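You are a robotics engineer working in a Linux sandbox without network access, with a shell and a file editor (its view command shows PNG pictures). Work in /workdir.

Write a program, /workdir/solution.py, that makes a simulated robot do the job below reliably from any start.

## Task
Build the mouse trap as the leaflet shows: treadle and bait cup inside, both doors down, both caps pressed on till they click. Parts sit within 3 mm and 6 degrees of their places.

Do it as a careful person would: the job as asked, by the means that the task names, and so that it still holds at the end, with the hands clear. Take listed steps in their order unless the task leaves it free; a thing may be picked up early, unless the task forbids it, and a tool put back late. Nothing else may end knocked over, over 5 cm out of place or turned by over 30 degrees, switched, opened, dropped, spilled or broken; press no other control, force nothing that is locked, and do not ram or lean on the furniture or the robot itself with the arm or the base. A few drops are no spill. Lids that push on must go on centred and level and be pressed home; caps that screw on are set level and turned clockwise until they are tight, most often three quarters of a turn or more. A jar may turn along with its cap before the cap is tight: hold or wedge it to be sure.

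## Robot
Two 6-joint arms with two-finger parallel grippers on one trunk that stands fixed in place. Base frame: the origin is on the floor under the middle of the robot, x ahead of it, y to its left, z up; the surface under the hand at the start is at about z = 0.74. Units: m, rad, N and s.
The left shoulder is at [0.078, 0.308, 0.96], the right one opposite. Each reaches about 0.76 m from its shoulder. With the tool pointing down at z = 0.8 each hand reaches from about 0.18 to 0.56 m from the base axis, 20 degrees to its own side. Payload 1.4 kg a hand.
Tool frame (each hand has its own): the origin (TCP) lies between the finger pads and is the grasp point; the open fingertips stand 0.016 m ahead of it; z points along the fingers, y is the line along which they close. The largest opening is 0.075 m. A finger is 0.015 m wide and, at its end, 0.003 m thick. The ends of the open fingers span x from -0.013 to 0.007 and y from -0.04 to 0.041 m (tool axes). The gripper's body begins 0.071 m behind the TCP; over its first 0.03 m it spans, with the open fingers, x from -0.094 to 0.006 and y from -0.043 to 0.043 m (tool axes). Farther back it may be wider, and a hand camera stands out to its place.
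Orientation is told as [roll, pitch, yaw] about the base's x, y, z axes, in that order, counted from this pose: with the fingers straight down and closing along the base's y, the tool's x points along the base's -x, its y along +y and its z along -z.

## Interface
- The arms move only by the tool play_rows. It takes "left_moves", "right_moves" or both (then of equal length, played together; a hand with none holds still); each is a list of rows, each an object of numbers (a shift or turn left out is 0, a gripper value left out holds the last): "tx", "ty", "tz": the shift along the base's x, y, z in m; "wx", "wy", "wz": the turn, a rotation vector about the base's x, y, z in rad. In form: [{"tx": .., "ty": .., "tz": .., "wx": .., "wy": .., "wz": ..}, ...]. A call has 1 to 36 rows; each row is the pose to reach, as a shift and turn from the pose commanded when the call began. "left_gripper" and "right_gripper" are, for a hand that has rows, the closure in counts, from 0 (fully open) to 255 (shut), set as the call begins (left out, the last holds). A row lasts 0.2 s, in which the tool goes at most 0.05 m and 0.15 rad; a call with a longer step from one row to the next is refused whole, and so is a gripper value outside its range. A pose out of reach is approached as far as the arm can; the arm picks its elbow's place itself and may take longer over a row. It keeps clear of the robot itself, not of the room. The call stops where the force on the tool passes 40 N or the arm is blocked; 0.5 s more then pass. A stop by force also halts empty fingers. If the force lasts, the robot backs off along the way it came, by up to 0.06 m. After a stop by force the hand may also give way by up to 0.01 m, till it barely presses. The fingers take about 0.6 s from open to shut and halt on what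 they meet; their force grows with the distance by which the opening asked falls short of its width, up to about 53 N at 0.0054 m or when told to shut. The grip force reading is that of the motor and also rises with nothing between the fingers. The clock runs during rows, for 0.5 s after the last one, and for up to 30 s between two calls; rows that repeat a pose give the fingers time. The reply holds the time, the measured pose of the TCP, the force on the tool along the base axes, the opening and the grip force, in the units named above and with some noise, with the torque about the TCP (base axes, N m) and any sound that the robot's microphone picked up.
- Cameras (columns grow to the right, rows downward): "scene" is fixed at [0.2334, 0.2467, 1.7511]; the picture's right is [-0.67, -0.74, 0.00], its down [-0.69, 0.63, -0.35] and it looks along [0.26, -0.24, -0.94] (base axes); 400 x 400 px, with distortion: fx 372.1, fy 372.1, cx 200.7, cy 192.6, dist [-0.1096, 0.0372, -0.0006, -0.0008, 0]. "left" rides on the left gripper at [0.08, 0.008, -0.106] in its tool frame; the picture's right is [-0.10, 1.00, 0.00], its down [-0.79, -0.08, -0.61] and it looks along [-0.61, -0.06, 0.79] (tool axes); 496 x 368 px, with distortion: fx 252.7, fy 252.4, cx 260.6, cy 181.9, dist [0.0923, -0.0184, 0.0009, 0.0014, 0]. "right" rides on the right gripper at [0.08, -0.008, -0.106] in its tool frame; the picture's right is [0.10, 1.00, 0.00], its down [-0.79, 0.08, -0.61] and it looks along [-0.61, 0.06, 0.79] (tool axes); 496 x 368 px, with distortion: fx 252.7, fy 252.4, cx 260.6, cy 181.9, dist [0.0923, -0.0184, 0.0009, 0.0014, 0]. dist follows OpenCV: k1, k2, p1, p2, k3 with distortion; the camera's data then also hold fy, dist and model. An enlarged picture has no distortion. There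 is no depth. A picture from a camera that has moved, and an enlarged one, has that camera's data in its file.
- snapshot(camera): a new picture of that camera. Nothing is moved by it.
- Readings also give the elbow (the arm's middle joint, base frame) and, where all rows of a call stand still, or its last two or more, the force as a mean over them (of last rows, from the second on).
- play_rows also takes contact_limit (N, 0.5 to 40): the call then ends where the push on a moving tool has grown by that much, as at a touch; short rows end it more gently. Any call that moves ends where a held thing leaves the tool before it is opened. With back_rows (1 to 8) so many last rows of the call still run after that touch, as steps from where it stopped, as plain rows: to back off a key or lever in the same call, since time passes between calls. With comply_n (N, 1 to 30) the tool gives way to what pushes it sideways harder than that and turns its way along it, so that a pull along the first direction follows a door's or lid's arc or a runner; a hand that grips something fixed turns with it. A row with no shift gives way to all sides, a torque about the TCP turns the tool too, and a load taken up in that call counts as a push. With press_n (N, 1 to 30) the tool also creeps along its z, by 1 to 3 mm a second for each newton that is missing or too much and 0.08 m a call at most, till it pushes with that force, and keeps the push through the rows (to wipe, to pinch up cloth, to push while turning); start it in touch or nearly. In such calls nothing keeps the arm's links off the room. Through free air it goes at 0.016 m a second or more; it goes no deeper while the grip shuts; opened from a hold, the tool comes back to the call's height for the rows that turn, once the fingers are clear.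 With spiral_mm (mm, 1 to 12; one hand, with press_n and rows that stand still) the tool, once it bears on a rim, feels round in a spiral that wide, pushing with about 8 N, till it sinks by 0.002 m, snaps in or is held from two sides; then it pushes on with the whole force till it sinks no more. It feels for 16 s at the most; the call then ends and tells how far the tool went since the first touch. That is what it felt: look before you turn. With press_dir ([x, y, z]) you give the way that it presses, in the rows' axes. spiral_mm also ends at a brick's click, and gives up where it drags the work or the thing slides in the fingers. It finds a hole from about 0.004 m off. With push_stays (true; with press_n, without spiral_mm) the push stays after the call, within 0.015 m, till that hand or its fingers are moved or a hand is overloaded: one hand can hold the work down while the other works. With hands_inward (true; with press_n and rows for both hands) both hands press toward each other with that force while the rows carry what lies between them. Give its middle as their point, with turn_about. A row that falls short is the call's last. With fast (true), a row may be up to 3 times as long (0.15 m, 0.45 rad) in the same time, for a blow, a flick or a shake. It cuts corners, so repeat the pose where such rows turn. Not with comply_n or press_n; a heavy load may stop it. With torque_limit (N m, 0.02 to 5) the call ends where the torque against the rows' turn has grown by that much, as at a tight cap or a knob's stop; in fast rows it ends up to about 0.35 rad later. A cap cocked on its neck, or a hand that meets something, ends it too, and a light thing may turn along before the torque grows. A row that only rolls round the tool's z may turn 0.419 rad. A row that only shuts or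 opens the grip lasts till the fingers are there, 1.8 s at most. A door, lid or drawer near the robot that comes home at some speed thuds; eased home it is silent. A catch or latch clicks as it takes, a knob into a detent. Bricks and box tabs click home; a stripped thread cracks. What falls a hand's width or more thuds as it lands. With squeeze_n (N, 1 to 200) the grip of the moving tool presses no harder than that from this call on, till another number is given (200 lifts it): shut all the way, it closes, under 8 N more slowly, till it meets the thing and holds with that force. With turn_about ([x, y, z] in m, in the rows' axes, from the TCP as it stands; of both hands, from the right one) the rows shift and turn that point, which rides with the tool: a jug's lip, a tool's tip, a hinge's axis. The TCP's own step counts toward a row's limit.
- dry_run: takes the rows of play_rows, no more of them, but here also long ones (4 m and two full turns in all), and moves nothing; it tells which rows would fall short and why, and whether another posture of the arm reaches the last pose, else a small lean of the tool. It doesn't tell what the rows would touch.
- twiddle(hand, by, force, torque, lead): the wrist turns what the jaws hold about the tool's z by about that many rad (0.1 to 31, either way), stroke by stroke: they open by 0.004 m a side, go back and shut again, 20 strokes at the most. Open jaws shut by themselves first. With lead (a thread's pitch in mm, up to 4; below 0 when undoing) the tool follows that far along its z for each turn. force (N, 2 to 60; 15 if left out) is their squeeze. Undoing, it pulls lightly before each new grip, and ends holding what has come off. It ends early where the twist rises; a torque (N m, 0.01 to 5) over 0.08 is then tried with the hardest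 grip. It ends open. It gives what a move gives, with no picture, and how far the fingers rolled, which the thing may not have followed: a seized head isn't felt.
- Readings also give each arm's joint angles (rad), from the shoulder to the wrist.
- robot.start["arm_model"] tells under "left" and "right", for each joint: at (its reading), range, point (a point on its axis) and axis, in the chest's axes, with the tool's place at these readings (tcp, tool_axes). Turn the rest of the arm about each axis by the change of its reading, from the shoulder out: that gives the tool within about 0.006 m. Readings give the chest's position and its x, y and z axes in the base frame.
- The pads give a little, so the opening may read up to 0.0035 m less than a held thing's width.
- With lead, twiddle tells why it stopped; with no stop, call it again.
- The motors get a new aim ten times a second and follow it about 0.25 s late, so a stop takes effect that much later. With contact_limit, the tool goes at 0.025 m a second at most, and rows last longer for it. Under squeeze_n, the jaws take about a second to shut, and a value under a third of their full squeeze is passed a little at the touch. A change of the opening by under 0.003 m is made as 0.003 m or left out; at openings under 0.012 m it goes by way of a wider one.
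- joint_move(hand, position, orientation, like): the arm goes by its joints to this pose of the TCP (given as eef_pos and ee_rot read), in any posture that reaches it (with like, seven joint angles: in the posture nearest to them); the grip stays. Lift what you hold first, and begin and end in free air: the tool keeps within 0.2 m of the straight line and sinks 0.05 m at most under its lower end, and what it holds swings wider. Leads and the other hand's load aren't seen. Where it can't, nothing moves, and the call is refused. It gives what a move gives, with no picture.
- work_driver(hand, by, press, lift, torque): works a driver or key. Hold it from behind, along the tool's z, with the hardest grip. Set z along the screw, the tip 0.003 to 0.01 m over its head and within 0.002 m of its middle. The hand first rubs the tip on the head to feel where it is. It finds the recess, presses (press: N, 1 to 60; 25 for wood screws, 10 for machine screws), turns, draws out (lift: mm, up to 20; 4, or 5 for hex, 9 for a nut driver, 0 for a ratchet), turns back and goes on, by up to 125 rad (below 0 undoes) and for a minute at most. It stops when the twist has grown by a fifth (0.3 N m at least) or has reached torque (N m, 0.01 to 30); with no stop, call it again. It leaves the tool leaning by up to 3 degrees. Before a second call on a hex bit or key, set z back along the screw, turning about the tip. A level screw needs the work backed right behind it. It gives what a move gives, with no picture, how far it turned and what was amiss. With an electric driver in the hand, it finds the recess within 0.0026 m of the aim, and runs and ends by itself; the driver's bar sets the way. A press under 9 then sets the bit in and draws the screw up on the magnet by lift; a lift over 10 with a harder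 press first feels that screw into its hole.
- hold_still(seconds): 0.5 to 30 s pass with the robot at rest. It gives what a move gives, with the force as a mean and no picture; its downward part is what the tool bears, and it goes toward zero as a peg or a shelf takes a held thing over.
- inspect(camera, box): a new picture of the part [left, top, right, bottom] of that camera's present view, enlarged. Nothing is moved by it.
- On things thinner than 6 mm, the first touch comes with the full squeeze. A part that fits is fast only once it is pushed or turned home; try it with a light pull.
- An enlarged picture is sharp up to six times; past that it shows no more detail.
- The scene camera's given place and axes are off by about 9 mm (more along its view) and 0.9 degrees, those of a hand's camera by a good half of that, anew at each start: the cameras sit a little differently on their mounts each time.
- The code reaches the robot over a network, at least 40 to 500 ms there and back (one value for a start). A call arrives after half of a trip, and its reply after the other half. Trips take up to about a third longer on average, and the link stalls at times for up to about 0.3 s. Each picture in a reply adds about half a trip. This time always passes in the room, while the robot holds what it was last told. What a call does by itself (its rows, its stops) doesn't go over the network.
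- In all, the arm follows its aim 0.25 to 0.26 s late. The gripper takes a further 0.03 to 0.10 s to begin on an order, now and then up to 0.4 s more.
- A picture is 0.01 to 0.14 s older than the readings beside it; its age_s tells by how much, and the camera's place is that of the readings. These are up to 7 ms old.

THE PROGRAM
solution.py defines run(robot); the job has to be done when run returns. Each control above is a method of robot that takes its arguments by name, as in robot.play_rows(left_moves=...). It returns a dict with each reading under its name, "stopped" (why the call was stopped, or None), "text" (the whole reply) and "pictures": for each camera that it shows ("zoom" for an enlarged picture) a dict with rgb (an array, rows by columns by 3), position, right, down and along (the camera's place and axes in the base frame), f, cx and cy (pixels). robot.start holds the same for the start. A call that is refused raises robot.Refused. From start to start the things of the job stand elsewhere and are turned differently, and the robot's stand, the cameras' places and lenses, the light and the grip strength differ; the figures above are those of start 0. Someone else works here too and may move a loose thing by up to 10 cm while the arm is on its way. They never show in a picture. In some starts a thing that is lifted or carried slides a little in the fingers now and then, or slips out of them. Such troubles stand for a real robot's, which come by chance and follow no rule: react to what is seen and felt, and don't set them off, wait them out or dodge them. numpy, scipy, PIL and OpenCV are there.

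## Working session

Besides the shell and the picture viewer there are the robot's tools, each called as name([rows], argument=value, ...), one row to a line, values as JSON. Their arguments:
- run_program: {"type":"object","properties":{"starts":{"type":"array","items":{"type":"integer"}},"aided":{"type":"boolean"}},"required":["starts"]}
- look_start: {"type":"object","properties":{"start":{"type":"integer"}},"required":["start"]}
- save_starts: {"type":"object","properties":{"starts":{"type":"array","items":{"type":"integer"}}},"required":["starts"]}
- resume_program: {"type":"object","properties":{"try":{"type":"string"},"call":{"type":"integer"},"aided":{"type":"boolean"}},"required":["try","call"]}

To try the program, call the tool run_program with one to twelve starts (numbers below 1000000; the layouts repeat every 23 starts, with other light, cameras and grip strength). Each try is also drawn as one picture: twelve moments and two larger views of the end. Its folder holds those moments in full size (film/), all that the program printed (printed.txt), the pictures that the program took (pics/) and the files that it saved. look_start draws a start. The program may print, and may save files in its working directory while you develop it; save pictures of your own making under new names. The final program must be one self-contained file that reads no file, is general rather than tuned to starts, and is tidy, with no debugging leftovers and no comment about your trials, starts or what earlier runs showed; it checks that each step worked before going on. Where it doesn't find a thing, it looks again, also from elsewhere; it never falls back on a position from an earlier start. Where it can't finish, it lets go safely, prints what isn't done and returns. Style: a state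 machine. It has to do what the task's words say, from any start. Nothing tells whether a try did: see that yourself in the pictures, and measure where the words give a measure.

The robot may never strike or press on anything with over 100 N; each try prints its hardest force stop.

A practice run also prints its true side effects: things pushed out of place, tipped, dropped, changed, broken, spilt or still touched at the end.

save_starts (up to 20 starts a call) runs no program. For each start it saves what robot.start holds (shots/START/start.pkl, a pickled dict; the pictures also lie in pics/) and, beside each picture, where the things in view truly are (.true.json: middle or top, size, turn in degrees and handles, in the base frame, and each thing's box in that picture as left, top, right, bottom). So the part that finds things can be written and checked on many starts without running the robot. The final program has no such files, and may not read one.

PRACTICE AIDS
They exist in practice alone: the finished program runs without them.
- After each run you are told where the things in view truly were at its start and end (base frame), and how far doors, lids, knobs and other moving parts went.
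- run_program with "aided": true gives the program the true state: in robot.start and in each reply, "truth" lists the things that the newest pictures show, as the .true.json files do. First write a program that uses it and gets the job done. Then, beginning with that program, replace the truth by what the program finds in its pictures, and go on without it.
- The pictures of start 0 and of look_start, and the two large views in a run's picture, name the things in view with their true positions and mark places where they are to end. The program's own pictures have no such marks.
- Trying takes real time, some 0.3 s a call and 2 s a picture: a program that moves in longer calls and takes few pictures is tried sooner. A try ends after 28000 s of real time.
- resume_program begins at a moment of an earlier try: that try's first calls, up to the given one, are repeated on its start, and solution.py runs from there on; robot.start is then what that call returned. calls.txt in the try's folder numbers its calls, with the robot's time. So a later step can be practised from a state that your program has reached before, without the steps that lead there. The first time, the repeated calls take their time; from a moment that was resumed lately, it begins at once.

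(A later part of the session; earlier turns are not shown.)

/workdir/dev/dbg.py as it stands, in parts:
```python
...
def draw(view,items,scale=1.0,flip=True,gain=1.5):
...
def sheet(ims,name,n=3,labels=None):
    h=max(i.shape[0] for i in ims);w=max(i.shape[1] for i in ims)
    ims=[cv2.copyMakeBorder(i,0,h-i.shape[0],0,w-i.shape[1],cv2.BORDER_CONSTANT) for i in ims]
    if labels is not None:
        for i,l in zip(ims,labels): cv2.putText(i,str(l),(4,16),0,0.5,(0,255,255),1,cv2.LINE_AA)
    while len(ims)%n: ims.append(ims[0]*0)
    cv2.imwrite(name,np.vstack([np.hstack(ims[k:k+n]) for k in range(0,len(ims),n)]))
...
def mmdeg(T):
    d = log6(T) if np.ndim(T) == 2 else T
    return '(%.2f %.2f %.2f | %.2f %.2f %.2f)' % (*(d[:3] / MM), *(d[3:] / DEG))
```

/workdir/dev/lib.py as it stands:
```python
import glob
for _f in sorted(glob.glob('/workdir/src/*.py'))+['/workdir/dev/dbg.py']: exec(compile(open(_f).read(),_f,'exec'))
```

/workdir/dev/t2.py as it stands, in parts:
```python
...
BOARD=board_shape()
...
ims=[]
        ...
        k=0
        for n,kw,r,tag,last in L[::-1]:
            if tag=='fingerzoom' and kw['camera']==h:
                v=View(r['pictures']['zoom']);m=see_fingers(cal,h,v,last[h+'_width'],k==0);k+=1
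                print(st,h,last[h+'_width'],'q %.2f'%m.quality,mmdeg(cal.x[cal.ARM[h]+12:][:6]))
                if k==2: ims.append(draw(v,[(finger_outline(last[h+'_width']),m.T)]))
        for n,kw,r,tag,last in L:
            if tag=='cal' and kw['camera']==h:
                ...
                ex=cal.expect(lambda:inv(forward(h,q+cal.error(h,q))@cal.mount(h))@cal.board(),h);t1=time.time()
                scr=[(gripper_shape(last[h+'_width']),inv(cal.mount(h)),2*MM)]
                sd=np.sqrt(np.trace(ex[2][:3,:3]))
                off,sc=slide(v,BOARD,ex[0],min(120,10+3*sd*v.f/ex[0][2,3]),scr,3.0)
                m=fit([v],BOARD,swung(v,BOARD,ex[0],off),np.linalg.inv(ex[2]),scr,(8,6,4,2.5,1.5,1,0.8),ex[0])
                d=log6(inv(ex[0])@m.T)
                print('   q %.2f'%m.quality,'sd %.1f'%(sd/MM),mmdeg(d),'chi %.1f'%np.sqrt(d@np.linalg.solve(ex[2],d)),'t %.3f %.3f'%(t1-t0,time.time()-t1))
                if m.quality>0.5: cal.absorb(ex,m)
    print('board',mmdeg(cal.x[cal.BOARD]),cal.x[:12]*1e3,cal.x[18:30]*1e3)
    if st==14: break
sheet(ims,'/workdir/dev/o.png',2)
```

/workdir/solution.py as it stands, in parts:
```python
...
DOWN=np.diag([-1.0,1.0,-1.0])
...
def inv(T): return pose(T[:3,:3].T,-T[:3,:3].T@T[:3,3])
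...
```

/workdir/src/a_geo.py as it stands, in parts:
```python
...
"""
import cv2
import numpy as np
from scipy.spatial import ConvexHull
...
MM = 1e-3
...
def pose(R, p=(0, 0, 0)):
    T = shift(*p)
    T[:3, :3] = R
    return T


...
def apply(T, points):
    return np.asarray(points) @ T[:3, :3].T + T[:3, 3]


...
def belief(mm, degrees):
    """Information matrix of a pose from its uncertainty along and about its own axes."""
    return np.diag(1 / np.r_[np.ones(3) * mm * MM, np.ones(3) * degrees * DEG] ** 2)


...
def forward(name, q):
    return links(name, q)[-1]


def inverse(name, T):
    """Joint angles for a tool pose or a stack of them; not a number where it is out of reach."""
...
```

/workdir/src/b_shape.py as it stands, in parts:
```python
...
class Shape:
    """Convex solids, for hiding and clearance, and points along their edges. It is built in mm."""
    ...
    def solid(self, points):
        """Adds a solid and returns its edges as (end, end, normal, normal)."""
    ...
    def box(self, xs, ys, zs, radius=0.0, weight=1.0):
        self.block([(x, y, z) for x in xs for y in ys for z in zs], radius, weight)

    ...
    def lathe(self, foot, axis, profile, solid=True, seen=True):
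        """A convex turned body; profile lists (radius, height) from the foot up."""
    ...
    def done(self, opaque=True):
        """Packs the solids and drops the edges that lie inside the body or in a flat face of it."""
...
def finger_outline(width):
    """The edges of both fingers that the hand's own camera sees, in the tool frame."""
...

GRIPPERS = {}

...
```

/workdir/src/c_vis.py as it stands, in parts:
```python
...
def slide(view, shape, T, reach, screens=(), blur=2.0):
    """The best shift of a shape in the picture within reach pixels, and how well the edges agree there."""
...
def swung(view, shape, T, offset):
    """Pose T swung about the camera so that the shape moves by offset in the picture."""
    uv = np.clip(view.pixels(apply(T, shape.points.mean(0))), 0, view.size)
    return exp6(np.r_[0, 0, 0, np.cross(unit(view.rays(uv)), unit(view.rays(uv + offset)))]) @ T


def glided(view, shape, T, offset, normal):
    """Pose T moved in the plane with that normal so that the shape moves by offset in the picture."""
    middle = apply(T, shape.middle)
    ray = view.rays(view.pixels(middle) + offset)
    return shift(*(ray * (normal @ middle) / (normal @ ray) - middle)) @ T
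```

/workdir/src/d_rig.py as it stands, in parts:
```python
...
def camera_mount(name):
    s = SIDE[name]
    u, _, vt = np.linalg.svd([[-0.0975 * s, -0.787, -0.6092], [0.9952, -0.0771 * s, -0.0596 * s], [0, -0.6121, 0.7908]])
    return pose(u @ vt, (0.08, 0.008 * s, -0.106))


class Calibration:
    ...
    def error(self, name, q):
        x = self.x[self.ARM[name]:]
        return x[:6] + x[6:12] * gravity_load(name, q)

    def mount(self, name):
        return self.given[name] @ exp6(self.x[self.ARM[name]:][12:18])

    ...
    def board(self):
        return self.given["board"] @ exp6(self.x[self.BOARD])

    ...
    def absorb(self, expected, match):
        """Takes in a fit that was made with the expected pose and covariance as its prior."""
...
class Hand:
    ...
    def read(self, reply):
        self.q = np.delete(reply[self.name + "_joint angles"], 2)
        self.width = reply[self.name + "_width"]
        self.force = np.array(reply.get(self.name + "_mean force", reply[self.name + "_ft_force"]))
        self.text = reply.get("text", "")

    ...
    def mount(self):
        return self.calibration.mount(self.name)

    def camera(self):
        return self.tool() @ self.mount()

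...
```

```bash
cd /workdir && python - <<'E'
import re
p='src/c_vis.py';s=open(p).read()
s=s.replace("middle = apply(T, shape.middle)","middle = apply(T, shape.points.mean(0))")
open(p,'w').write(s)
E
python dev/t2.py
```

```text
0 left 0.0 q 0.73 (-3.52 -0.98 -9.62 | 0.27 -0.02 0.37)
0 left 0.019 q 0.83 (-3.16 -1.52 4.47 | 0.17 -0.05 0.43)
0 left 0.037 q 0.90 (-3.19 -1.76 3.55 | -0.15 -0.04 0.45)
0 left 0.056 q 0.88 (-3.24 -1.76 3.26 | -0.24 -0.02 0.44)
0 left 0.075 q 0.84 (-3.24 -1.82 3.10 | -0.33 -0.02 0.45)
   q 0.78 sd 47.1 (-14.17 -11.55 -23.72 | -4.01 2.92 -1.29) chi 1.7 t 0.045 0.876
   q 0.78 sd 3.8 (1.63 0.85 -0.02 | 0.13 -0.16 -0.05) chi 1.3 t 0.059 0.959
   q 0.81 sd 3.9 (1.60 -0.81 -0.58 | -0.11 0.00 -0.14) chi 1.0 t 0.050 0.878
   q 0.77 sd 2.7 (-0.89 0.24 0.48 | 0.03 -0.03 0.10) chi 1.0 t 0.063 0.787
   q 0.79 sd 2.9 (0.22 -0.42 0.17 | -0.11 -0.23 0.14) chi 1.7 t 0.050 0.850
   q 0.76 sd 2.7 (0.84 -0.68 0.85 | 0.09 -0.05 -0.19) chi 1.5 t 0.055 0.903
   q 0.80 sd 2.4 (-0.02 -0.61 -0.20 | -0.04 0.07 -0.07) chi 0.6 t 0.067 0.840
   q 0.80 sd 2.4 (-0.46 0.74 -0.82 | -0.10 0.06 0.01) chi 1.9 t 0.051 0.620
   q 0.80 sd 2.2 (0.59 -0.13 0.06 | -0.03 -0.09 0.02) chi 0.7 t 0.061 0.609
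   q 0.78 sd 2.2 (1.69 -1.29 0.39 | -0.03 -0.03 -0.19) chi 1.7 t 0.049 0.711
   q 0.79 sd 2.2 (0.08 -0.27 -0.49 | -0.05 0.03 -0.11) chi 0.8 t 0.035 0.698
   q 0.78 sd 2.2 (1.06 0.32 0.80 | 0.10 -0.06 -0.20) chi 1.4 t 0.051 0.668
   q 0.80 sd 2.1 (2.07 -1.15 0.43 | -0.03 -0.03 -0.14) chi 1.9 t 0.056 0.478
   q 0.74 sd 2.3 (-0.97 -0.19 0.45 | -0.00 0.07 0.03) chi 1.4 t 0.013 0.234
0 right 0.0 q 0.69 (-2.04 2.39 -10.88 | 0.33 -0.55 0.40)
0 right 0.019 q 0.50 (-2.76 1.12 -6.14 | -0.42 -0.31 0.25)
0 right 0.037 q 0.82 (-2.78 1.43 2.03 | -0.01 -0.14 0.16)
0 right 0.0559 q 0.83 (-2.69 1.79 2.59 | 0.10 -0.16 0.13)
0 right 0.0749 q 0.85 (-2.62 1.90 2.75 | 0.10 -0.17 0.14)
   q 0.76 sd 50.4 (-9.61 -12.38 -2.85 | 0.21 2.01 -0.89) chi 2.6 t 0.013 0.506
   q 0.76 sd 3.4 (-2.12 0.32 0.81 | -0.02 0.13 0.01) chi 1.5 t 0.028 0.592
   q 0.77 sd 3.5 (-3.46 -3.90 -0.31 | -0.09 0.60 -0.00) chi 3.4 t 0.042 0.538
   q 0.77 sd 3.2 (-0.51 -2.51 -0.07 | -0.16 -0.03 0.33) chi 2.3 t 0.028 0.468
   q 0.15 sd 2.7 (7.73 6.70 -1.38 | 0.17 -0.19 -0.91) chi 5.7 t 0.049 0.571
   q 0.27 sd 3.7 (23.39 -2.67 -15.83 | -0.96 -1.10 -0.99) chi 10.3 t 0.042 0.580
   q 0.76 sd 3.0 (-0.56 -1.29 -0.85 | -0.26 0.01 0.16) chi 1.6 t 0.049 0.590
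   q 0.12 sd 2.6 (0.13 3.90 1.79 | 0.32 0.15 -0.23) chi 2.7 t 0.054 0.580
   q 0.26 sd 2.5 (13.29 -0.39 -11.08 | -1.09 -0.81 -1.15) chi 11.5 t 0.047 0.547
   q 0.75 sd 3.4 (-2.30 -0.67 2.74 | 0.16 0.24 0.13) chi 1.8 t 0.034 0.573
   q 0.76 sd 2.5 (0.41 -0.41 -0.43 | -0.03 0.02 -0.10) chi 1.1 t 0.035 0.574
   q 0.75 sd 2.6 (-0.97 -1.41 -0.86 | -0.16 0.00 0.06) chi 1.4 t 0.049 0.543
   q 0.75 sd 2.4 (-0.32 -0.64 0.07 | 0.01 -0.01 0.09) chi 0.8 t 0.036 0.540
   q 0.76 sd 2.4 (-2.16 -1.42 0.69 | 0.04 0.08 0.19) chi 1.7 t 0.027 0.604
board (18.74 2.88 0.00 | 0.00 0.00 -1.59) [ 44.4698 -11.7407 -16.8332 -37.2343  21.6777  37.5719   0.       0.7478   1.8481   8.7586  14.8719   0.    ] [-33.852    8.8374 -16.7444  54.9405  26.2891 -23.8306   0.       0.01     0.9338   8.9245   7.8435   0.    ]
14 left 0.0 q 0.76 (-1.80 4.11 -10.59 | 0.45 -0.20 -0.12)
14 left 0.0191 q 0.93 (-1.78 2.44 0.66 | -0.14 -0.16 -0.23)
14 left 0.037 q 0.92 (-1.70 2.61 1.01 | -0.18 -0.18 -0.22)
14 left 0.0559 q 0.91 (-1.76 2.69 0.79 | -0.25 -0.15 -0.22)
14 left 0.075 q 0.92 (-1.79 2.67 0.66 | -0.32 -0.14 -0.24)
   q 0.78 sd 47.2 (-17.34 -3.50 -10.78 | -0.20 4.01 0.97) chi 1.5 t 0.013 0.434
   q 0.78 sd 4.0 (-1.51 -0.41 -1.42 | -0.25 0.15 0.12) chi 0.8 t 0.013 0.234
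   q 0.79 sd 3.9 (-0.20 0.17 0.67 | 0.02 0.43 0.00) chi 1.3 t 0.013 0.330
   q 0.77 sd 2.6 (-1.07 -0.16 0.04 | -0.04 -0.00 0.10) chi 1.0 t 0.016 0.285
   q 0.77 sd 2.8 (-0.07 0.33 0.33 | -0.00 -0.07 0.06) chi 0.5 t 0.041 0.411
   q 0.79 sd 2.7 (0.49 0.06 0.60 | 0.09 -0.08 -0.13) chi 0.9 t 0.024 0.327
   q 0.80 sd 2.4 (0.50 -0.50 0.34 | 0.01 -0.02 -0.07) chi 0.8 t 0.019 0.277
   q 0.78 sd 2.4 (0.51 -0.24 -1.43 | -0.12 0.10 -0.08) chi 1.9 t 0.056 0.690
   q 0.81 sd 2.2 (0.26 -0.31 -0.28 | -0.07 -0.02 0.01) chi 0.5 t 0.049 0.736
   q 0.80 sd 2.2 (1.42 -0.15 0.81 | 0.09 -0.06 -0.19) chi 1.3 t 0.054 0.883
   q 0.79 sd 2.1 (-0.28 -0.28 -0.19 | -0.06 0.03 -0.13) chi 1.2 t 0.064 0.883
   q 0.84 sd 2.1 (0.36 0.65 0.41 | 0.09 -0.13 -0.02) chi 1.0 t 0.070 0.941
   q 0.80 sd 2.1 (1.91 -1.43 0.16 | -0.06 -0.01 -0.20) chi 1.8 t 0.052 1.040
   q 0.75 sd 2.3 (-0.81 0.34 0.89 | 0.05 -0.01 0.08) chi 1.4 t 0.076 1.012
14 right 0.0 q 0.84 (5.83 -5.13 -11.54 | 0.41 0.21 -0.02)
14 right 0.0191 q 0.37 (5.74 -3.74 4.29 | 1.56 0.04 0.13)
14 right 0.037 q 0.76 (5.47 -3.25 5.71 | 1.52 0.11 0.14)
14 right 0.0559 q 0.85 (5.54 -3.70 5.46 | 1.11 0.07 0.13)
14 right 0.075 q 0.91 (5.59 -4.21 5.09 | 0.72 0.04 0.12)
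   q 0.70 sd 52.2 (-0.26 -12.64 -12.49 | -2.46 0.45 -1.53) chi 1.1 t 0.052 0.891
   q 0.74 sd 5.3 (-2.37 -2.50 -2.18 | -0.41 0.40 0.14) chi 1.7 t 0.043 0.821
   q 0.69 sd 3.0 (-0.64 -1.05 -0.76 | -0.14 -0.14 0.20) chi 1.5 t 0.066 1.200
   q 0.73 sd 3.2 (0.69 -0.35 -0.67 | -0.06 -0.02 -0.03) chi 0.6 t 0.068 0.947
   q 0.73 sd 2.8 (-1.61 -2.24 -1.06 | -0.16 -0.06 0.21) chi 1.6 t 0.069 0.917
   q 0.73 sd 3.0 (-0.71 0.10 0.13 | 0.02 0.11 -0.10) chi 1.2 t 0.045 0.651
   q 0.73 sd 3.0 (-1.05 -1.69 -0.35 | -0.09 -0.05 0.17) chi 1.3 t 0.039 0.531
   q 0.74 sd 2.6 (-0.49 -0.44 -0.20 | 0.03 -0.05 0.16) chi 0.9 t 0.033 0.531
   q 0.75 sd 2.6 (0.66 0.28 -0.02 | -0.05 0.07 -0.14) chi 0.9 t 0.040 0.608
   q 0.72 sd 2.5 (-0.68 -0.53 -0.17 | -0.01 -0.04 0.16) chi 1.0 t 0.044 0.583
   q 0.73 sd 2.6 (1.69 0.26 0.23 | -0.01 -0.09 -0.13) chi 1.5 t 0.043 0.618
   q 0.72 sd 2.5 (0.60 0.41 -1.24 | 0.03 -0.10 0.01) chi 1.5 t 0.038 0.501
   q 0.74 sd 2.5 (1.28 0.51 0.42 | 0.02 -0.03 -0.09) chi 1.2 t 0.025 0.608
   q 0.74 sd 2.5 (-0.15 0.51 -0.66 | -0.02 0.13 -0.12) chi 1.5 t 0.058 0.707
board (8.63 3.13 0.00 | 0.00 0.00 -0.40) [ -7.3815  -8.4513 -20.7283 -15.3117 -60.4702  -5.6999   0.       0.9227   1.9777  10.0235  21.7371   0.    ] [ -6.7271  -7.722  -14.4201   5.2726  25.578  -29.5285   0.       0.6199   1.7178   7.9296   8.136    0.    ]
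```

```bash
cd /workdir && export OMP_NUM_THREADS=1 OPENBLAS_NUM_THREADS=1 && sed -i '1i import os\nos.environ["OMP_NUM_THREADS"]=os.environ["OPENBLAS_NUM_THREADS"]="1"' dev/lib.py && python - <<'E'
s=open('/workdir/dev/t2.py').read()
s=s.replace("for n,kw,r,tag,last in L[::-1]:","for n,kw,r,tag,last in L:").replace("and kw['camera']==h:\n                v=","and kw['camera']==h and k<4:\n                v=")
s=s.replace("if k==2: ims.append(draw(v,[(finger_outline(last[h+'_width']),m.T)]))","")
s=s.replace("                if m.quality>0.5:","                if m.quality<0.5: ims.append(draw(v,[(BOARD,ex[0],scr)]));print(st,h,q,last[h+'_ft_force'],r['pictures']['zoom']['age_s'],mmdeg(inv(forward(h,q)@camera_mount(h))@v.T))\n                if m.quality>0.5:")
s=s.replace("if st==14: break","").replace("print('   q","if m.quality<0.5 or st==17: print('   q")
open('/workdir/dev/t2.py','w').write(s)
E
python dev/t2.py
```

```text
0 left 0.075 q 0.87 (-3.54 -1.28 2.76 | -0.31 0.09 0.43)
0 left 0.056 q 0.90 (-3.27 -1.52 2.81 | -0.40 -0.00 0.47)
0 left 0.037 q 0.94 (-3.23 -1.60 2.86 | -0.43 -0.02 0.47)
0 left 0.019 q 0.91 (-3.20 -1.61 2.90 | -0.43 -0.03 0.48)
0 right 0.0749 q 0.87 (-2.62 2.02 2.79 | -0.07 -0.16 0.07)
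0 right 0.0559 q 0.84 (-2.56 2.12 2.75 | -0.02 -0.18 0.07)
0 right 0.037 q 0.84 (-2.59 2.10 2.68 | -0.02 -0.16 0.06)
0 right 0.019 q 0.91 (-2.56 2.05 2.67 | -0.05 -0.17 0.06)
   q 0.15 sd 2.7 (7.78 6.69 -1.45 | 0.18 -0.22 -0.87) chi 5.7 t 0.015 0.216
0 right [ 0.614  1.161  0.389  1.234  1.386 -0.457] [-2.4, -1.1, 0.0] 0.057 (0.49 1.63 -0.28 | -0.00 0.11 -0.05)
   q 0.27 sd 3.7 (23.43 -2.51 -15.97 | -0.96 -1.15 -0.99) chi 10.4 t 0.016 0.220
0 right [0.972 0.51  1.536 0.733 1.902 0.693] [1.4, 1.7, -0.8] 0.028 (0.42 1.84 -1.33 | -0.16 0.05 0.04)
   q 0.12 sd 2.6 (-0.07 4.18 1.68 | 0.40 0.13 -0.12) chi 3.1 t 0.017 0.232
0 right [ 0.447  1.157  0.4    1.3    1.152 -0.953] [-1.3, -1.8, -0.4] 0.052 (0.32 0.85 -0.25 | 0.05 0.03 0.10)
   q 0.26 sd 2.5 (13.42 -0.38 -10.93 | -1.04 -0.89 -1.14) chi 11.4 t 0.016 0.222
0 right [0.998 0.922 0.85  1.133 2.004 1.037] [1.9, 2.5, 0.1] 0.037 (0.06 1.29 -0.33 | -0.03 -0.01 -0.06)
board (18.80 3.04 0.00 | 0.00 0.00 -1.62) [ 44.3272  -9.9354 -16.2814 -38.1769  21.5431  37.594    0.       0.6619   1.8131   8.2509  16.6887   0.    ] [-34.3159  10.941  -17.1471  55.2933  26.1523 -22.58     0.      -0.0652   0.9072   9.2428  14.518    0.    ]
14 left 0.075 q 0.93 (-1.57 3.00 0.50 | -0.39 -0.22 -0.20)
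14 left 0.0559 q 0.91 (-1.77 2.89 0.45 | -0.45 -0.13 -0.19)
14 left 0.037 q 0.92 (-1.77 2.77 0.49 | -0.49 -0.14 -0.22)
14 left 0.0191 q 0.96 (-1.75 2.69 0.48 | -0.53 -0.15 -0.23)
14 right 0.075 q 0.98 (5.33 -4.57 4.79 | 0.16 0.11 0.08)
14 right 0.0559 q 0.95 (5.31 -4.51 4.91 | 0.20 0.12 0.07)
14 right 0.037 q 0.93 (5.28 -4.56 4.87 | 0.17 0.13 0.06)
14 right 0.0191 q 0.84 (5.40 -4.54 4.86 | 0.18 0.09 0.08)
board (9.15 3.22 0.00 | 0.00 0.00 -0.44) [ -6.439   -5.8049 -21.4377 -15.7963 -60.562   -5.1275   0.       0.8049   2.0086   9.752   24.4124   0.    ] [ -7.4804  -4.266  -14.2167   6.6139  26.1415 -28.4548   0.       0.4748   1.6409   8.1758  25.3442   0.    ]
22 left 0.075 q 0.96 (-7.09 -3.43 0.88 | -0.18 -0.13 0.24)
22 left 0.056 q 0.96 (-7.23 -3.53 0.88 | -0.22 -0.08 0.21)
22 left 0.037 q 0.95 (-7.40 -3.48 0.91 | -0.19 -0.02 0.17)
22 left 0.019 q 0.97 (-7.45 -3.44 0.93 | -0.17 -0.00 0.16)
   q 0.00 sd 46.0 (0.00 0.00 0.00 | 0.00 0.00 0.00) chi 0.0 t 0.028 0.042
22 left [0.672 0.195 2.007 0.492 1.92  0.627] [0.1, 0.7, 1.0] 0.044 (0.92 0.35 0.32 | 0.10 0.06 0.15)
   q 0.00 sd 47.7 (0.00 0.00 0.00 | 0.00 0.00 0.00) chi 0.0 t 0.040 0.040
22 left [0.613 0.068 2.046 0.592 1.73  0.318] [0.4, -0.1, -0.4] 0.036 (0.74 1.06 0.46 | -0.01 -0.05 0.00)
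   q 0.00 sd 45.0 (0.00 0.00 0.00 | 0.00 0.00 0.00) chi 0.0 t 0.013 0.016
22 left [0.51  0.482 1.511 1.073 1.791 1.262] [-0.7, 0.4, 0.6] 0.037 (0.28 1.37 1.02 | 0.03 0.14 0.05)
   q 0.00 sd 43.4 (0.00 0.00 0.00 | 0.00 0.00 0.00) chi 0.0 t 0.014 0.016
22 left [0.384 0.888 0.819 1.389 1.407 1.801] [-1.8, 0.6, -0.8] 0.038 (-0.42 1.56 0.04 | -0.05 0.08 -0.03)
   q 0.00 sd 47.7 (0.00 0.00 0.00 | 0.00 0.00 0.00) chi 0.0 t 0.013 0.016
22 left [0.471 0.209 1.735 1.014 1.669 0.494] [2.0, -0.6, 0.9] 0.032 (0.27 0.67 0.22 | 0.12 0.07 -0.03)
   q 0.00 sd 43.2 (0.00 0.00 0.00 | 0.00 0.00 0.00) chi 0.0 t 0.014 0.014
22 left [0.731 0.749 1.119 1.175 1.984 1.33 ] [-1.2, 0.2, -0.1] 0.054 (-0.04 0.63 0.41 | -0.02 0.04 -0.00)
   q 0.00 sd 46.2 (0.00 0.00 0.00 | 0.00 0.00 0.00) chi 0.0 t 0.012 0.016
22 left [ 0.19   0.483  1.318  1.237  1.421 -0.984] [1.6, 0.6, 1.0] 0.037 (0.47 0.21 0.11 | 0.06 -0.11 -0.04)
   q 0.00 sd 45.2 (0.00 0.00 0.00 | 0.00 0.00 0.00) chi 0.0 t 0.012 0.016
22 left [0.382 0.625 1.155 1.361 1.56  0.923] [-1.2, 0.0, -0.3] 0.027 (0.54 0.82 0.71 | 0.02 0.16 0.09)
   q 0.00 sd 43.8 (0.00 0.00 0.00 | 0.00 0.00 0.00) chi 0.0 t 0.016 0.015
22 left [ 0.068  0.574  1.422  1.073  1.121 -1.398] [1.1, 0.9, -0.1] 0.046 (-0.10 -0.11 -0.51 | -0.00 -0.01 -0.19)
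   q 0.00 sd 43.8 (0.00 0.00 0.00 | 0.00 0.00 0.00) chi 0.0 t 0.013 0.016
22 left [0.456 0.745 1.082 1.34  1.515 1.103] [-1.4, 0.8, -0.7] 0.052 (0.16 1.30 0.32 | 0.03 0.09 0.01)
   q 0.00 sd 45.6 (0.00 0.00 0.00 | 0.00 0.00 0.00) chi 0.0 t 0.012 0.014
22 left [0.469 0.607 1.138 1.316 1.691 0.99 ] [1.4, 0.2, -0.2] 0.048 (0.30 1.08 0.63 | 0.06 0.13 0.07)
   q 0.00 sd 44.0 (0.00 0.00 0.00 | 0.00 0.00 0.00) chi 0.0 t 0.013 0.022
22 left [ 0.377  0.681  1.225  1.002  1.539 -0.155] [0.5, 1.1, -0.4] 0.023 (0.68 0.24 0.08 | 0.13 0.04 0.09)
   q 0.00 sd 43.7 (0.00 0.00 0.00 | 0.00 0.00 0.00) chi 0.0 t 0.013 0.013
22 left [ 0.314  0.815  0.929  1.337  1.491 -0.942] [-1.7, 0.1, -0.8] 0.036 (0.43 0.71 -0.55 | -0.03 -0.02 0.10)
   q 0.00 sd 44.5 (0.00 0.00 0.00 | 0.00 0.00 0.00) chi 0.0 t 0.017 0.025
22 left [ 0.288  0.559  1.419  1.089  1.4   -1.141] [1.8, -0.1, -0.5] 0.054 (0.45 0.55 -0.65 | 0.01 -0.00 0.04)
22 right 0.0745 q 0.93 (4.89 1.21 -7.97 | 0.03 0.39 -0.31)
22 right 0.0566 q 0.92 (4.66 1.25 -8.10 | 0.05 0.46 -0.35)
22 right 0.0375 q 0.83 (4.72 1.31 -8.15 | 0.07 0.43 -0.36)
22 right 0.0185 q 0.87 (4.73 1.27 -8.11 | 0.05 0.43 -0.36)
   q 0.00 sd 51.2 (0.00 0.00 0.00 | 0.00 0.00 0.00) chi 0.0 t 0.016 0.037
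22 right [ 0.579  0.827  0.934  1.103  1.438 -0.442] [1.6, 0.9, -0.6] 0.042 (0.24 0.87 -0.43 | -0.07 0.04 0.05)
   q 0.00 sd 50.6 (0.00 0.00 0.00 | 0.00 0.00 0.00) chi 0.0 t 0.016 0.017
22 right [ 0.677  0.976  0.681  1.203  1.538 -0.108] [-1.1, -1.5, -1.1] 0.044 (0.12 1.31 -0.51 | -0.07 0.10 -0.04)
   q 0.00 sd 52.1 (0.00 0.00 0.00 | 0.00 0.00 0.00) chi 0.0 t 0.016 0.018
22 right [ 0.531  0.688  1.096  1.18   1.309 -0.963] [2.4, 0.7, 0.2] 0.043 (0.24 0.86 -0.99 | -0.09 -0.03 0.04)
   q 0.00 sd 50.0 (0.00 0.00 0.00 | 0.00 0.00 0.00) chi 0.0 t 0.016 0.015
22 right [ 0.672  1.045  0.613  1.117  1.403 -0.407] [-2.1, -1.5, 0.3] 0.028 (0.10 0.93 -0.45 | -0.02 0.06 0.05)
   q 0.00 sd 52.1 (0.00 0.00 0.00 | 0.00 0.00 0.00) chi 0.0 t 0.016 0.016
22 right [1.049 0.527 1.508 0.763 1.932 0.768] [1.3, 1.2, 0.1] 0.043 (-0.42 1.43 0.03 | -0.06 0.02 0.09)
   q 0.00 sd 51.4 (0.00 0.00 0.00 | 0.00 0.00 0.00) chi 0.0 t 0.016 0.017
22 right [ 0.511  0.635  1.37   0.777  1.183 -0.796] [-0.8, -0.6, -1.1] 0.043 (0.34 1.05 -0.06 | -0.04 0.05 0.08)
   q 0.00 sd 49.8 (0.00 0.00 0.00 | 0.00 0.00 0.00) chi 0.0 t 0.016 0.016
22 right [ 0.503  0.983  0.74   1.112  1.173 -0.897] [-2.5, -1.0, -0.5] 0.028 (0.12 1.14 -0.12 | -0.12 0.02 -0.01)
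   q 0.00 sd 49.6 (0.00 0.00 0.00 | 0.00 0.00 0.00) chi 0.0 t 0.016 0.016
22 right [1.059 0.963 0.777 1.19  2.023 1.107] [0.9, 1.4, -0.7] 0.049 (0.22 1.23 -0.54 | -0.01 0.10 0.08)
   q 0.00 sd 53.7 (0.00 0.00 0.00 | 0.00 0.00 0.00) chi 0.0 t 0.015 0.016
22 right [0.965 0.422 1.557 0.831 1.848 0.663] [0.0, 1.1, 1.0] 0.042 (0.02 1.43 -0.27 | -0.08 -0.02 0.12)
   q 0.00 sd 49.8 (0.00 0.00 0.00 | 0.00 0.00 0.00) chi 0.0 t 0.015 0.016
22 right [ 0.515  1.014  0.649  1.203  1.267 -0.827] [-2.2, -0.5, 0.1] 0.029 (-0.01 0.84 -0.64 | -0.05 0.03 0.05)
   q 0.00 sd 50.2 (0.00 0.00 0.00 | 0.00 0.00 0.00) chi 0.0 t 0.015 0.016
22 right [0.911 0.988 0.717 1.054 1.815 0.538] [0.5, -0.3, -0.2] 0.027 (-0.22 0.65 -0.37 | 0.07 -0.03 0.00)
   q 0.00 sd 52.6 (0.00 0.00 0.00 | 0.00 0.00 0.00) chi 0.0 t 0.016 0.016
22 right [0.82  0.579 1.419 0.654 1.623 0.094] [1.0, 1.5, -0.1] 0.055 (-0.20 0.65 -0.39 | 0.09 0.07 0.07)
   q 0.00 sd 51.7 (0.00 0.00 0.00 | 0.00 0.00 0.00) chi 0.0 t 0.016 0.016
22 right [0.829 0.833 0.848 1.25  1.648 0.351] [-1.4, -1.6, -0.1] 0.054 (0.06 1.03 -0.87 | 0.02 0.06 0.03)
   q 0.00 sd 50.5 (0.00 0.00 0.00 | 0.00 0.00 0.00) chi 0.0 t 0.015 0.016
22 right [0.894 0.995 0.613 1.386 1.785 0.965] [-0.6, -0.6, -0.5] 0.026 (-0.22 1.45 -0.09 | -0.04 0.06 0.13)
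board (-0.00 -0.00 0.00 | 0.00 0.00 -0.00) [-0. -0. -0. -0. -0. -0.  0.  1.  3.  8. 25.  0.] [-0. -0. -0. -0. -0. -0.  0.  1.  3.  8. 25.  0.]
17 left 0.0749 q 0.91 (-3.68 -4.14 -7.43 | 0.17 0.10 -0.23)
17 left 0.0559 q 0.88 (-3.78 -4.04 -7.41 | 0.21 0.14 -0.23)
17 left 0.0369 q 0.96 (-3.81 -4.01 -7.35 | 0.22 0.14 -0.24)
17 left 0.019 q 0.95 (-3.80 -4.02 -7.34 | 0.20 0.14 -0.24)
   q 0.00 sd 48.4 (0.00 0.00 0.00 | 0.00 0.00 0.00) chi 0.0 t 0.016 0.017
17 left [0.785 0.52  1.548 0.667 1.967 0.742] [-1.5, 0.3, 0.0] 0.036 (0.89 0.44 0.50 | -0.02 0.03 0.06)
   q 0.00 sd 50.0 (0.00 0.00 0.00 | 0.00 0.00 0.00) chi 0.0 t 0.016 0.017
17 left [0.747 0.389 1.644 0.693 1.784 0.442] [1.2, 0.4, 0.2] 0.036 (0.77 0.83 0.21 | -0.06 -0.04 -0.01)
   q 0.00 sd 47.3 (0.00 0.00 0.00 | 0.00 0.00 0.00) chi 0.0 t 0.016 0.017
17 left [0.639 0.874 0.86  1.361 1.798 1.393] [-2.2, 1.7, -0.8] 0.047 (0.35 1.49 0.72 | -0.07 -0.01 0.02)
   q 0.00 sd 50.0 (0.00 0.00 0.00 | 0.00 0.00 0.00) chi 0.0 t 0.016 0.017
17 left [0.628 0.527 1.299 1.154 1.705 0.654] [0.8, -1.8, 0.7] 0.028 (0.82 0.97 0.61 | 0.04 0.07 -0.01)
   q 0.00 sd 48.9 (0.00 0.00 0.00 | 0.00 0.00 0.00) chi 0.0 t 0.016 0.018
17 left [ 0.367  0.787  0.822  1.403  1.435 -0.81 ] [-1.6, 0.6, 0.3] 0.039 (0.62 0.45 -0.90 | -0.01 0.07 0.01)
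   q 0.00 sd 47.2 (0.00 0.00 0.00 | 0.00 0.00 0.00) chi 0.0 t 0.016 0.018
17 left [ 0.257  0.77   1.103  1.108  1.14  -1.19 ] [0.6, -0.7, 0.8] 0.042 (0.45 0.53 -0.93 | 0.03 0.02 0.06)
   q 0.00 sd 47.3 (0.00 0.00 0.00 | 0.00 0.00 0.00) chi 0.0 t 0.016 0.018
17 left [ 0.449  0.867  0.897  1.271  1.412 -0.981] [0.5, -0.6, -0.3] 0.028 (0.45 0.25 -0.51 | 0.07 0.02 0.04)
   q 0.00 sd 50.1 (0.00 0.00 0.00 | 0.00 0.00 0.00) chi 0.0 t 0.020 0.017
17 left [ 0.431  0.59   1.14   1.299  1.546 -0.218] [0.2, 0.2, -0.4] 0.032 (0.79 0.34 -0.11 | 0.02 0.09 0.02)
   q 0.00 sd 47.2 (0.00 0.00 0.00 | 0.00 0.00 0.00) chi 0.0 t 0.016 0.016
17 left [0.634 0.986 0.599 1.443 1.609 0.45 ] [-1.8, 2.3, -0.6] 0.016 (0.93 1.17 -0.21 | -0.11 -0.03 -0.03)
   q 0.00 sd 48.9 (0.00 0.00 0.00 | 0.00 0.00 0.00) chi 0.0 t 0.017 0.018
17 left [ 0.257  0.452  1.649  0.672  1.145 -0.82 ] [1.3, -0.6, -0.1] 0.018 (0.74 0.09 -0.82 | -0.02 0.04 0.05)
   q 0.00 sd 47.1 (0.00 0.00 0.00 | 0.00 0.00 0.00) chi 0.0 t 0.016 0.018
17 left [ 0.297  0.979  0.613  1.372  1.417 -0.738] [-2.6, 1.2, -0.7] 0.024 (0.80 0.45 -0.44 | -0.06 0.09 0.05)
   q 0.00 sd 52.0 (0.00 0.00 0.00 | 0.00 0.00 0.00) chi 0.0 t 0.015 0.016
17 left [0.778 0.065 2.087 0.576 1.871 0.586] [1.0, -0.1, 0.1] 0.021 (0.68 1.04 0.25 | -0.13 0.07 -0.05)
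   q 0.00 sd 49.0 (0.00 0.00 0.00 | 0.00 0.00 0.00) chi 0.0 t 0.016 0.017
17 left [ 0.476  0.661  1.147  1.101  1.506 -0.274] [-1.8, 0.2, -0.1] 0.023 (0.54 0.47 0.08 | -0.05 0.04 0.01)
   q 0.00 sd 49.8 (0.00 0.00 0.00 | 0.00 0.00 0.00) chi 0.0 t 0.015 0.017
17 left [0.602 0.531 1.339 1.035 1.618 0.204] [0.9, -0.5, 0.7] 0.016 (0.46 0.90 0.09 | -0.13 0.05 0.02)
17 right 0.0749 q 0.86 (1.61 5.27 9.73 | -0.21 0.03 -0.10)
17 right 0.0559 q 0.84 (1.43 5.45 9.74 | -0.13 0.09 -0.16)
17 right 0.0369 q 0.82 (1.23 5.48 9.75 | -0.11 0.17 -0.20)
17 right 0.019 q 0.95 (1.23 5.42 9.75 | -0.14 0.17 -0.20)
   q 0.81 sd 50.1 (-5.58 6.19 -1.55 | 1.91 1.01 -1.67) chi 1.6 t 0.016 0.220
   q 0.82 sd 5.5 (-4.38 -4.96 2.51 | -0.00 0.76 -0.26) chi 2.5 t 0.015 0.210
   q 0.77 sd 5.1 (2.11 -0.10 3.36 | 0.47 0.36 -0.06) chi 2.5 t 0.016 0.222
   q 0.79 sd 2.6 (0.73 -1.02 -0.84 | -0.09 0.01 0.04) chi 1.5 t 0.016 0.245
   q 0.84 sd 2.6 (-0.53 0.81 1.61 | -0.01 0.19 -0.10) chi 1.7 t 0.016 0.218
   q 0.81 sd 2.4 (-1.07 1.93 0.57 | 0.07 0.08 0.08) chi 3.1 t 0.015 0.228
   q 0.78 sd 2.5 (-0.60 -1.25 0.52 | 0.02 0.14 -0.13) chi 2.4 t 0.016 0.225
   q 0.79 sd 2.8 (-0.00 -1.61 -0.85 | -0.14 -0.14 0.09) chi 1.3 t 0.015 0.213
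   q 0.81 sd 2.3 (-4.36 10.72 9.51 | 1.64 0.88 -0.02) chi 10.9 t 0.016 0.218
   q 0.79 sd 2.3 (1.96 -1.40 -0.88 | -0.38 -0.26 -0.08) chi 2.7 t 0.016 0.221
   q 0.81 sd 2.2 (0.02 -0.39 0.03 | -0.01 0.14 -0.22) chi 2.3 t 0.014 0.207
   q 0.80 sd 2.3 (0.36 -1.48 -0.14 | -0.10 -0.03 -0.06) chi 1.8 t 0.016 0.226
   q 0.79 sd 2.3 (-0.74 -1.75 0.29 | -0.02 -0.05 0.06) chi 2.1 t 0.014 0.427
   q 0.80 sd 2.4 (-0.50 -0.72 0.29 | -0.07 0.01 -0.02) chi 1.2 t 0.036 0.472
board (4.25 -9.38 0.00 | 0.00 0.00 0.10) [ 0.  0.  0.  0.  0.  0.  0.  1.  3.  8. 25.  0.] [-13.5883  25.1934 -37.6977  84.4471  -4.142  -46.6362   0.       0.2227   1.4241   7.0483  27.6731   0.    ]
```

View /workdir/dev/o.png

```text
read_image /workdir/dev/o.png failed: ret.returncode=1, ret.stderr=b'convert: the picture is 992x8487 pixels; each side may be at most 4096\n'
```

```bash
cd /workdir && python - <<'E'
p='src/b_shape.py';s=open(p).read()
old=s[s.index("GRIPPERS = {}"):]
new='''@lru_cache(maxsize=None)
def gripper_of(opening, whole):
    s, w = Shape(), opening / 2
    levels = [(16.4, -4.7, 2.9), (-11, -29, 7.6), (-30, -50, 15.5), (-47, -86, 29), (-63, -90, 29)]
    for b in (-1, 1):
        for pair in zip(levels, levels[1:]):
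            s.solid([(x, b * y, z) for z, far, thick in pair for x in (far, 6.5) for y in (w, w + thick)])
    s.box((-94, 7), (-50, 50), (-90, -56), weight=0)
    if whole:
        s.lathe((-44, 0, -195), Z, [(32, 0), (32, 105)], seen=False)
        s.box((-20, 80), (-14, 14), (-123, -110), weight=0)
        s.solid([(88 + x, y, -117 + z) for y in (-21, 21) for x, z in [(17, 0), (-17, 0), (0, 17), (0, -17)]])
    return s.done()


def gripper_shape(width, whole=True):
    """Fingers and body in the tool frame; the whole of it also has the wrist and the camera."""
    return gripper_of(round(width / MM), whole)
'''
s=s.replace(old,new);open(p,'w').write(s)
p='src/a_geo.py';s=open(p).read()
s=s.replace('import cv2\n','from functools import lru_cache\n\nimport cv2\n');open(p,'w').write(s)
s=open('/workdir/dev/t2.py').read()
s=s.replace("gripper_shape(last[h+'_width'])","gripper_shape(last[h+'_width'],False)").replace("print(st,h,last[h+'_width']","if 0: print(st,h,last[h+'_width']")
s=s.replace("off,sc=slide(v,BOARD,ex[0],min(120,10+3*sd*v.f/ex[0][2,3]),scr,3.0)","off,sc=slide(v,BOARD,ex[0],120,scr,3.0)")
a=s.index("                if m.quality<0.5 or st==17");b=s.index("    print('board'")
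s=s[:a]+'''                chi=np.sqrt(d@np.linalg.solve(ex[2],d))
                if m.quality<0.5 or chi>5:
                    m=fit([v],BOARD,swung(v,BOARD,ex[0],off),belief(30,10),scr,(12,10,8,6,4,2.5,1.5,1,0.8))
                    qt=inverse(h,cal.board()@inv(m.T)@inv(cal.mount(h)))
                    print(st,h,'q %.2f chi %.1f'%(m.quality,chi),q,'dq mrad',np.round((qt-q-cal.error(h,q))*1e3,1),mmdeg(inv(ex[0])@m.T));ims.append(draw(v,[(BOARD,m.T,scr)]))
                else: cal.absorb(ex,m)
'''+s[b:]
s=s.replace("sheet(ims,'/workdir/dev/o.png',2)","sheet(ims[:9],'/workdir/dev/o.png',3)")
open('/workdir/dev/t2.py','w').write(s)
E
python dev/t2.py
```

```text
0 right q 0.75 chi 29.7 [ 0.614  1.161  0.389  1.234  1.386 -0.457] dq mrad [  2.8 -67.6 243.9 -70.7   0.5  -1.5] (-18.62 30.49 39.35 | 4.98 3.42 -0.24)
0 right q 0.76 chi 20.0 [0.972 0.51  1.536 0.733 1.902 0.693] dq mrad [ -3.9  -8.  -76.7  -6.1  -1.2  -5.9] (30.43 -23.92 -36.96 | -3.00 -4.11 -0.10)
0 right q 0.76 chi 19.3 [ 0.447  1.157  0.4    1.3    1.152 -0.953] dq mrad [ -0.  -61.3 250.1 -65.2   1.3   2.6] (-17.01 36.49 44.26 | 6.48 2.99 0.15)
0 right q 0.77 chi 18.6 [0.998 0.922 0.85  1.133 2.004 1.037] dq mrad [ -3.7  -0.8 -51.7  -2.4  -0.5  -5.9] (15.25 -12.73 -18.04 | -1.72 -2.46 -0.09)
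board (18.80 3.04 0.00 | 0.00 0.00 -1.62) [ 44.3272  -9.9354 -16.2814 -38.1769  21.5431  37.594    0.       0.6619   1.8131   8.2509  16.6887   0.    ] [-34.3159  10.941  -17.1471  55.2933  26.1523 -22.58     0.      -0.0652   0.9072   9.2428  14.518    0.    ]
board (9.15 3.22 0.00 | 0.00 0.00 -0.44) [ -6.439   -5.8049 -21.4377 -15.7963 -60.562   -5.1275   0.       0.8049   2.0086   9.752   24.4124   0.    ] [ -7.4804  -4.266  -14.2167   6.6139  26.1415 -28.4548   0.       0.4748   1.6409   8.1758  25.3442   0.    ]
board (-5.30 3.01 0.00 | 0.00 0.00 -0.39) [ 20.4891  -1.5345 -16.5341   1.9425  17.9799   1.5012   0.       0.3057   2.2926   8.9169   9.2523   0.    ] [-27.9362  20.7647 -29.568   48.9571 -33.2614 -72.6049   0.      -0.366    2.6011   8.2741  16.1963   0.    ]
17 right q 0.82 chi 11.0 [ 0.321  1.031  0.616  1.288  1.222 -1.03 ] dq mrad [  2.2 -19.8  69.2 -20.9   1.4   3.6] (-4.38 10.71 9.53 | 1.51 0.80 0.08)
board (2.79 -11.19 0.00 | 0.00 0.00 -0.00) [  6.6099   7.0506 -19.42    52.4342   9.4675 -23.5116   0.       0.0624   2.5401   8.7007  20.2688   0.    ] [ -9.2973  28.8154 -38.8323  80.7076  -5.184  -42.7984   0.      -0.3804   2.3471   6.9664  23.4212   0.    ]
```

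View /workdir/dev/o.png

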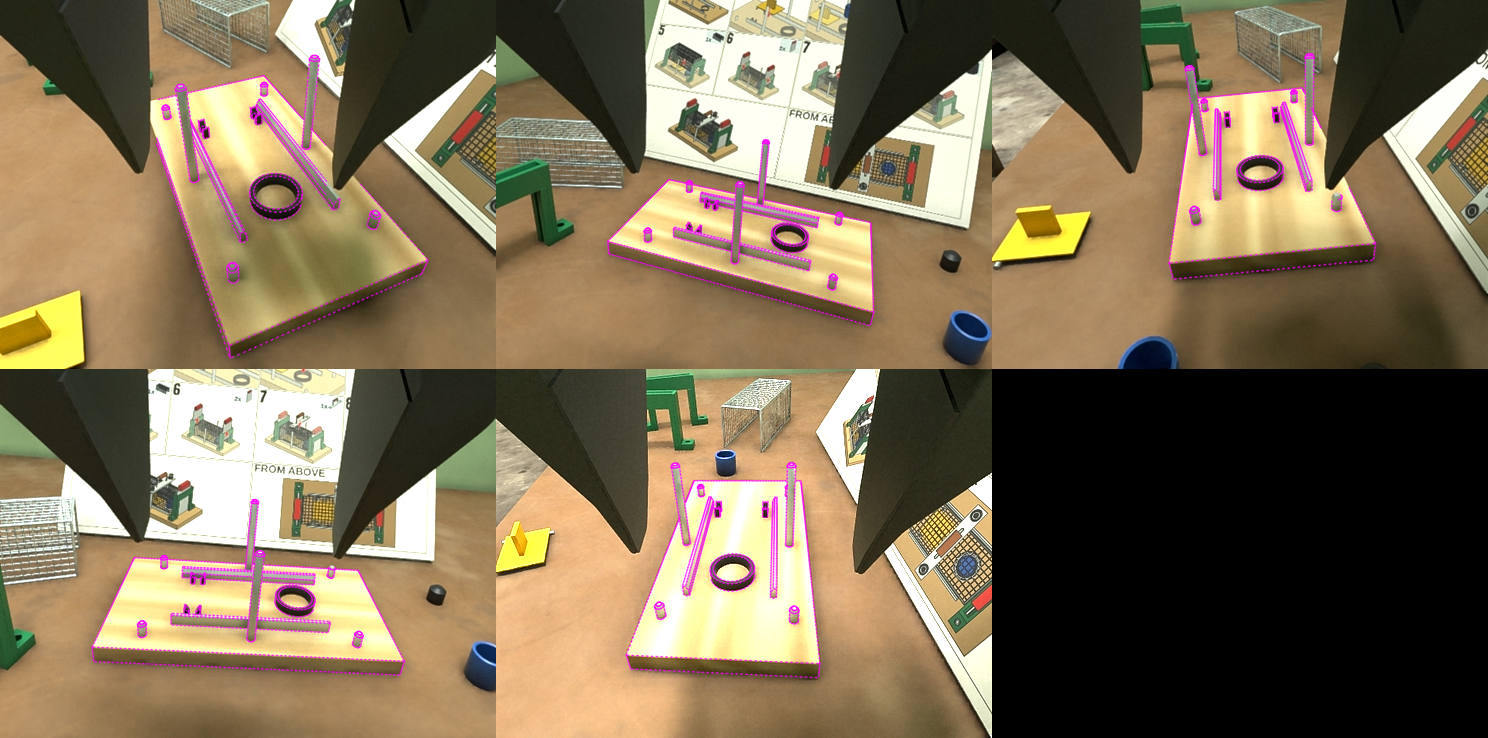

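```bash
cd /workdir && cat > dev/t3.py <<'E'
exec(open('/workdir/dev/lib.py').read())
for st in (0,17):
    L=pickle.load(open(f'/workdir/runs/006_start{st}/log.pkl','rb'));n=0
    for i,(nm,kw,r,tag,last) in enumerate(L):
        if tag=='cal' and kw['camera']=='right':
            n+=1
            if (st==0 and 4<=n<=10) or (st==17 and 8<=n<=10):
              for j in (i-2,i-1):
                rr=L[j][2];k=L[j][1]
                if j==i-2: qc=inverse('right',pose(Rotation.from_euler('xyz',k['orientation']).as_matrix(),k['position'])@DOWN)
                print(st,n,j,L[j][0][:5],rr['time'],np.delete(rr['right_joint angles'],2),'lag',np.round((np.delete(rr['right_joint angles'],2)-qc)*1e3),rr['right_eef_pos'],rr['right_ft_force'],rr['right_wrist_torque'],rr['stopped'],[a for a in rr if not a.startswith(('left','right','chest','stop','time','text','pict','truth'))])
E
python dev/t3.py
```

```text
0 4 90 joint 77.8 [ 0.466  0.761  0.972  1.25   1.295 -1.03 ] lag [-0.  3. -3.  3.  0.  1.] [0.4759, -0.0813, 0.9262] [-2.3, -1.6, -1.4] [-0.02, -0.04, -0.04] None []
0 4 91 hold_ 78.9 [ 0.466  0.759  0.972  1.25   1.297 -1.03 ] lag [-0.  1. -3.  3.  2.  1.] [0.4761, -0.0813, 0.9265] [-0.5, -0.4, 0.5] [0.02, 0.02, 0.01] None []
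0 5 93 joint 80.3 [ 0.614  1.157  0.387  1.227  1.384 -0.457] lag [ -1.  16. -42.  10.  -4.  -1.] [0.507, 0.0296, 0.893] [-1.7, -0.8, 0.1] [-0.02, 0.0, 0.0] None []
0 5 94 hold_ 81.4 [ 0.614  1.161  0.389  1.234  1.386 -0.457] lag [ -1.  20. -40.  17.  -2.  -1.] [0.5053, 0.0286, 0.8913] [-2.4, -1.1, 0.0] [0.04, 0.02, -0.02] None []
0 6 96 joint 83.2 [0.972 0.513 1.536 0.737 1.904 0.693] lag [ -1.  11. -12.  18.  -1.  -3.] [0.3349, 0.0534, 0.894] [2.6, 1.9, -0.6] [-0.03, 0.02, 0.0] None []
0 6 97 hold_ 84.3 [0.972 0.51  1.536 0.733 1.902 0.693] lag [ -1.   8. -12.  14.  -3.  -3.] [0.335, 0.0545, 0.8953] [1.4, 1.7, -0.8] [-0.02, 0.05, -0.02] None []
0 7 99 joint 86.0 [ 0.447  0.689  1.278  0.836  1.157 -0.86 ] lag [-1. -4.  3. -7. -1.  2.] [0.4857, -0.0554, 0.8887] [-2.0, -1.1, -0.6] [-0.01, -0.02, 0.0] None []
0 7 100 hold_ 87.1 [ 0.447  0.689  1.278  0.836  1.157 -0.86 ] lag [-1. -4.  3. -7. -1.  2.] [0.4859, -0.0557, 0.8888] [-1.3, -1.3, -0.4] [0.0, -0.01, 0.01] None []
0 8 102 joint 88.7 [ 0.447  1.152  0.405  1.29   1.152 -0.953] lag [ -0.   2. -11.  -5.  -1.   0.] [0.5416, -0.0308, 0.8933] [-2.3, -1.6, -1.1] [-0.01, 0.0, 0.02] None []
0 8 103 hold_ 89.8 [ 0.447  1.157  0.4    1.3    1.152 -0.953] lag [ -0.   7. -16.   5.  -1.   0.] [0.5401, -0.0319, 0.8914] [-1.3, -1.8, -0.4] [0.04, -0.03, -0.02] None []
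0 9 105 joint 91.6 [0.997 0.925 0.852 1.141 2.005 1.037] lag [-1.  8. -4. 16. -4. -4.] [0.3692, 0.1131, 0.8881] [1.9, 3.1, 0.8] [-0.04, 0.02, 0.03] None []
0 9 106 hold_ 92.7 [0.998 0.922 0.85  1.133 2.004 1.037] lag [-0.  5. -6.  8. -5. -4.] [0.3701, 0.1151, 0.8905] [1.9, 2.5, 0.1] [-0.05, 0.03, -0.01] None []
0 10 108 joint 94.3 [0.885 0.41  1.576 0.806 1.82  0.592] lag [-2.  4. -2.  4. -0.  5.] [0.3409, 0.0155, 0.9192] [1.1, 1.7, 0.2] [-0.03, 0.04, 0.01] None []
0 10 109 hold_ 95.4 [0.885 0.408 1.576 0.806 1.82  0.592] lag [-2.  2. -2.  4. -0.  5.] [0.3406, 0.0157, 0.9195] [0.8, 0.6, 0.5] [0.0, -0.01, 0.04] None []
17 8 102 joint 76.5 [0.733 0.243 1.805 0.709 1.773 0.445] lag [ 1.  4.  0. -1.  9.  6.] [0.3541, -0.0549, 0.9196] [1.3, 2.0, 0.1] [-0.02, 0.02, -0.04] None []
17 8 103 hold_ 77.5 [0.731 0.243 1.803 0.712 1.763 0.44 ] lag [-1.  4. -2.  2. -1.  1.] [0.3538, -0.0549, 0.92] [0.6, 0.1, 0.3] [0.0, 0.0, -0.01] None []
17 9 105 joint 79.1 [ 0.321  1.025  0.613  1.279  1.222 -1.03 ] lag [ -1.  -9.   3. -15.   2.  -0.] [0.5524, -0.1136, 0.8985] [-2.8, -0.9, -0.5] [0.01, -0.01, -0.02] None []
17 9 106 hold_ 80.2 [ 0.321  1.031  0.616  1.288  1.222 -1.03 ] lag [-1. -3.  6. -6.  2. -0.] [0.5495, -0.1146, 0.8941] [-3.1, -0.4, -0.2] [0.01, -0.02, 0.02] None []
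17 10 108 joint 81.4 [0.572 1.052 0.562 1.374 1.581 0.108] lag [ -0.   8. -14. -62.   1.  -3.] [0.4702, -0.0316, 0.8962] [0.4, 0.4, -0.2] [0.1, -0.19, 0.02] None []
17 10 109 hold_ 82.5 [0.572 1.052 0.562 1.374 1.58  0.106] lag [ -0.   8. -14. -62.  -0.  -5.] [0.4701, -0.0314, 0.8961] [-0.4, 0.3, -0.9] [0.11, -0.15, 0.02] None []
```

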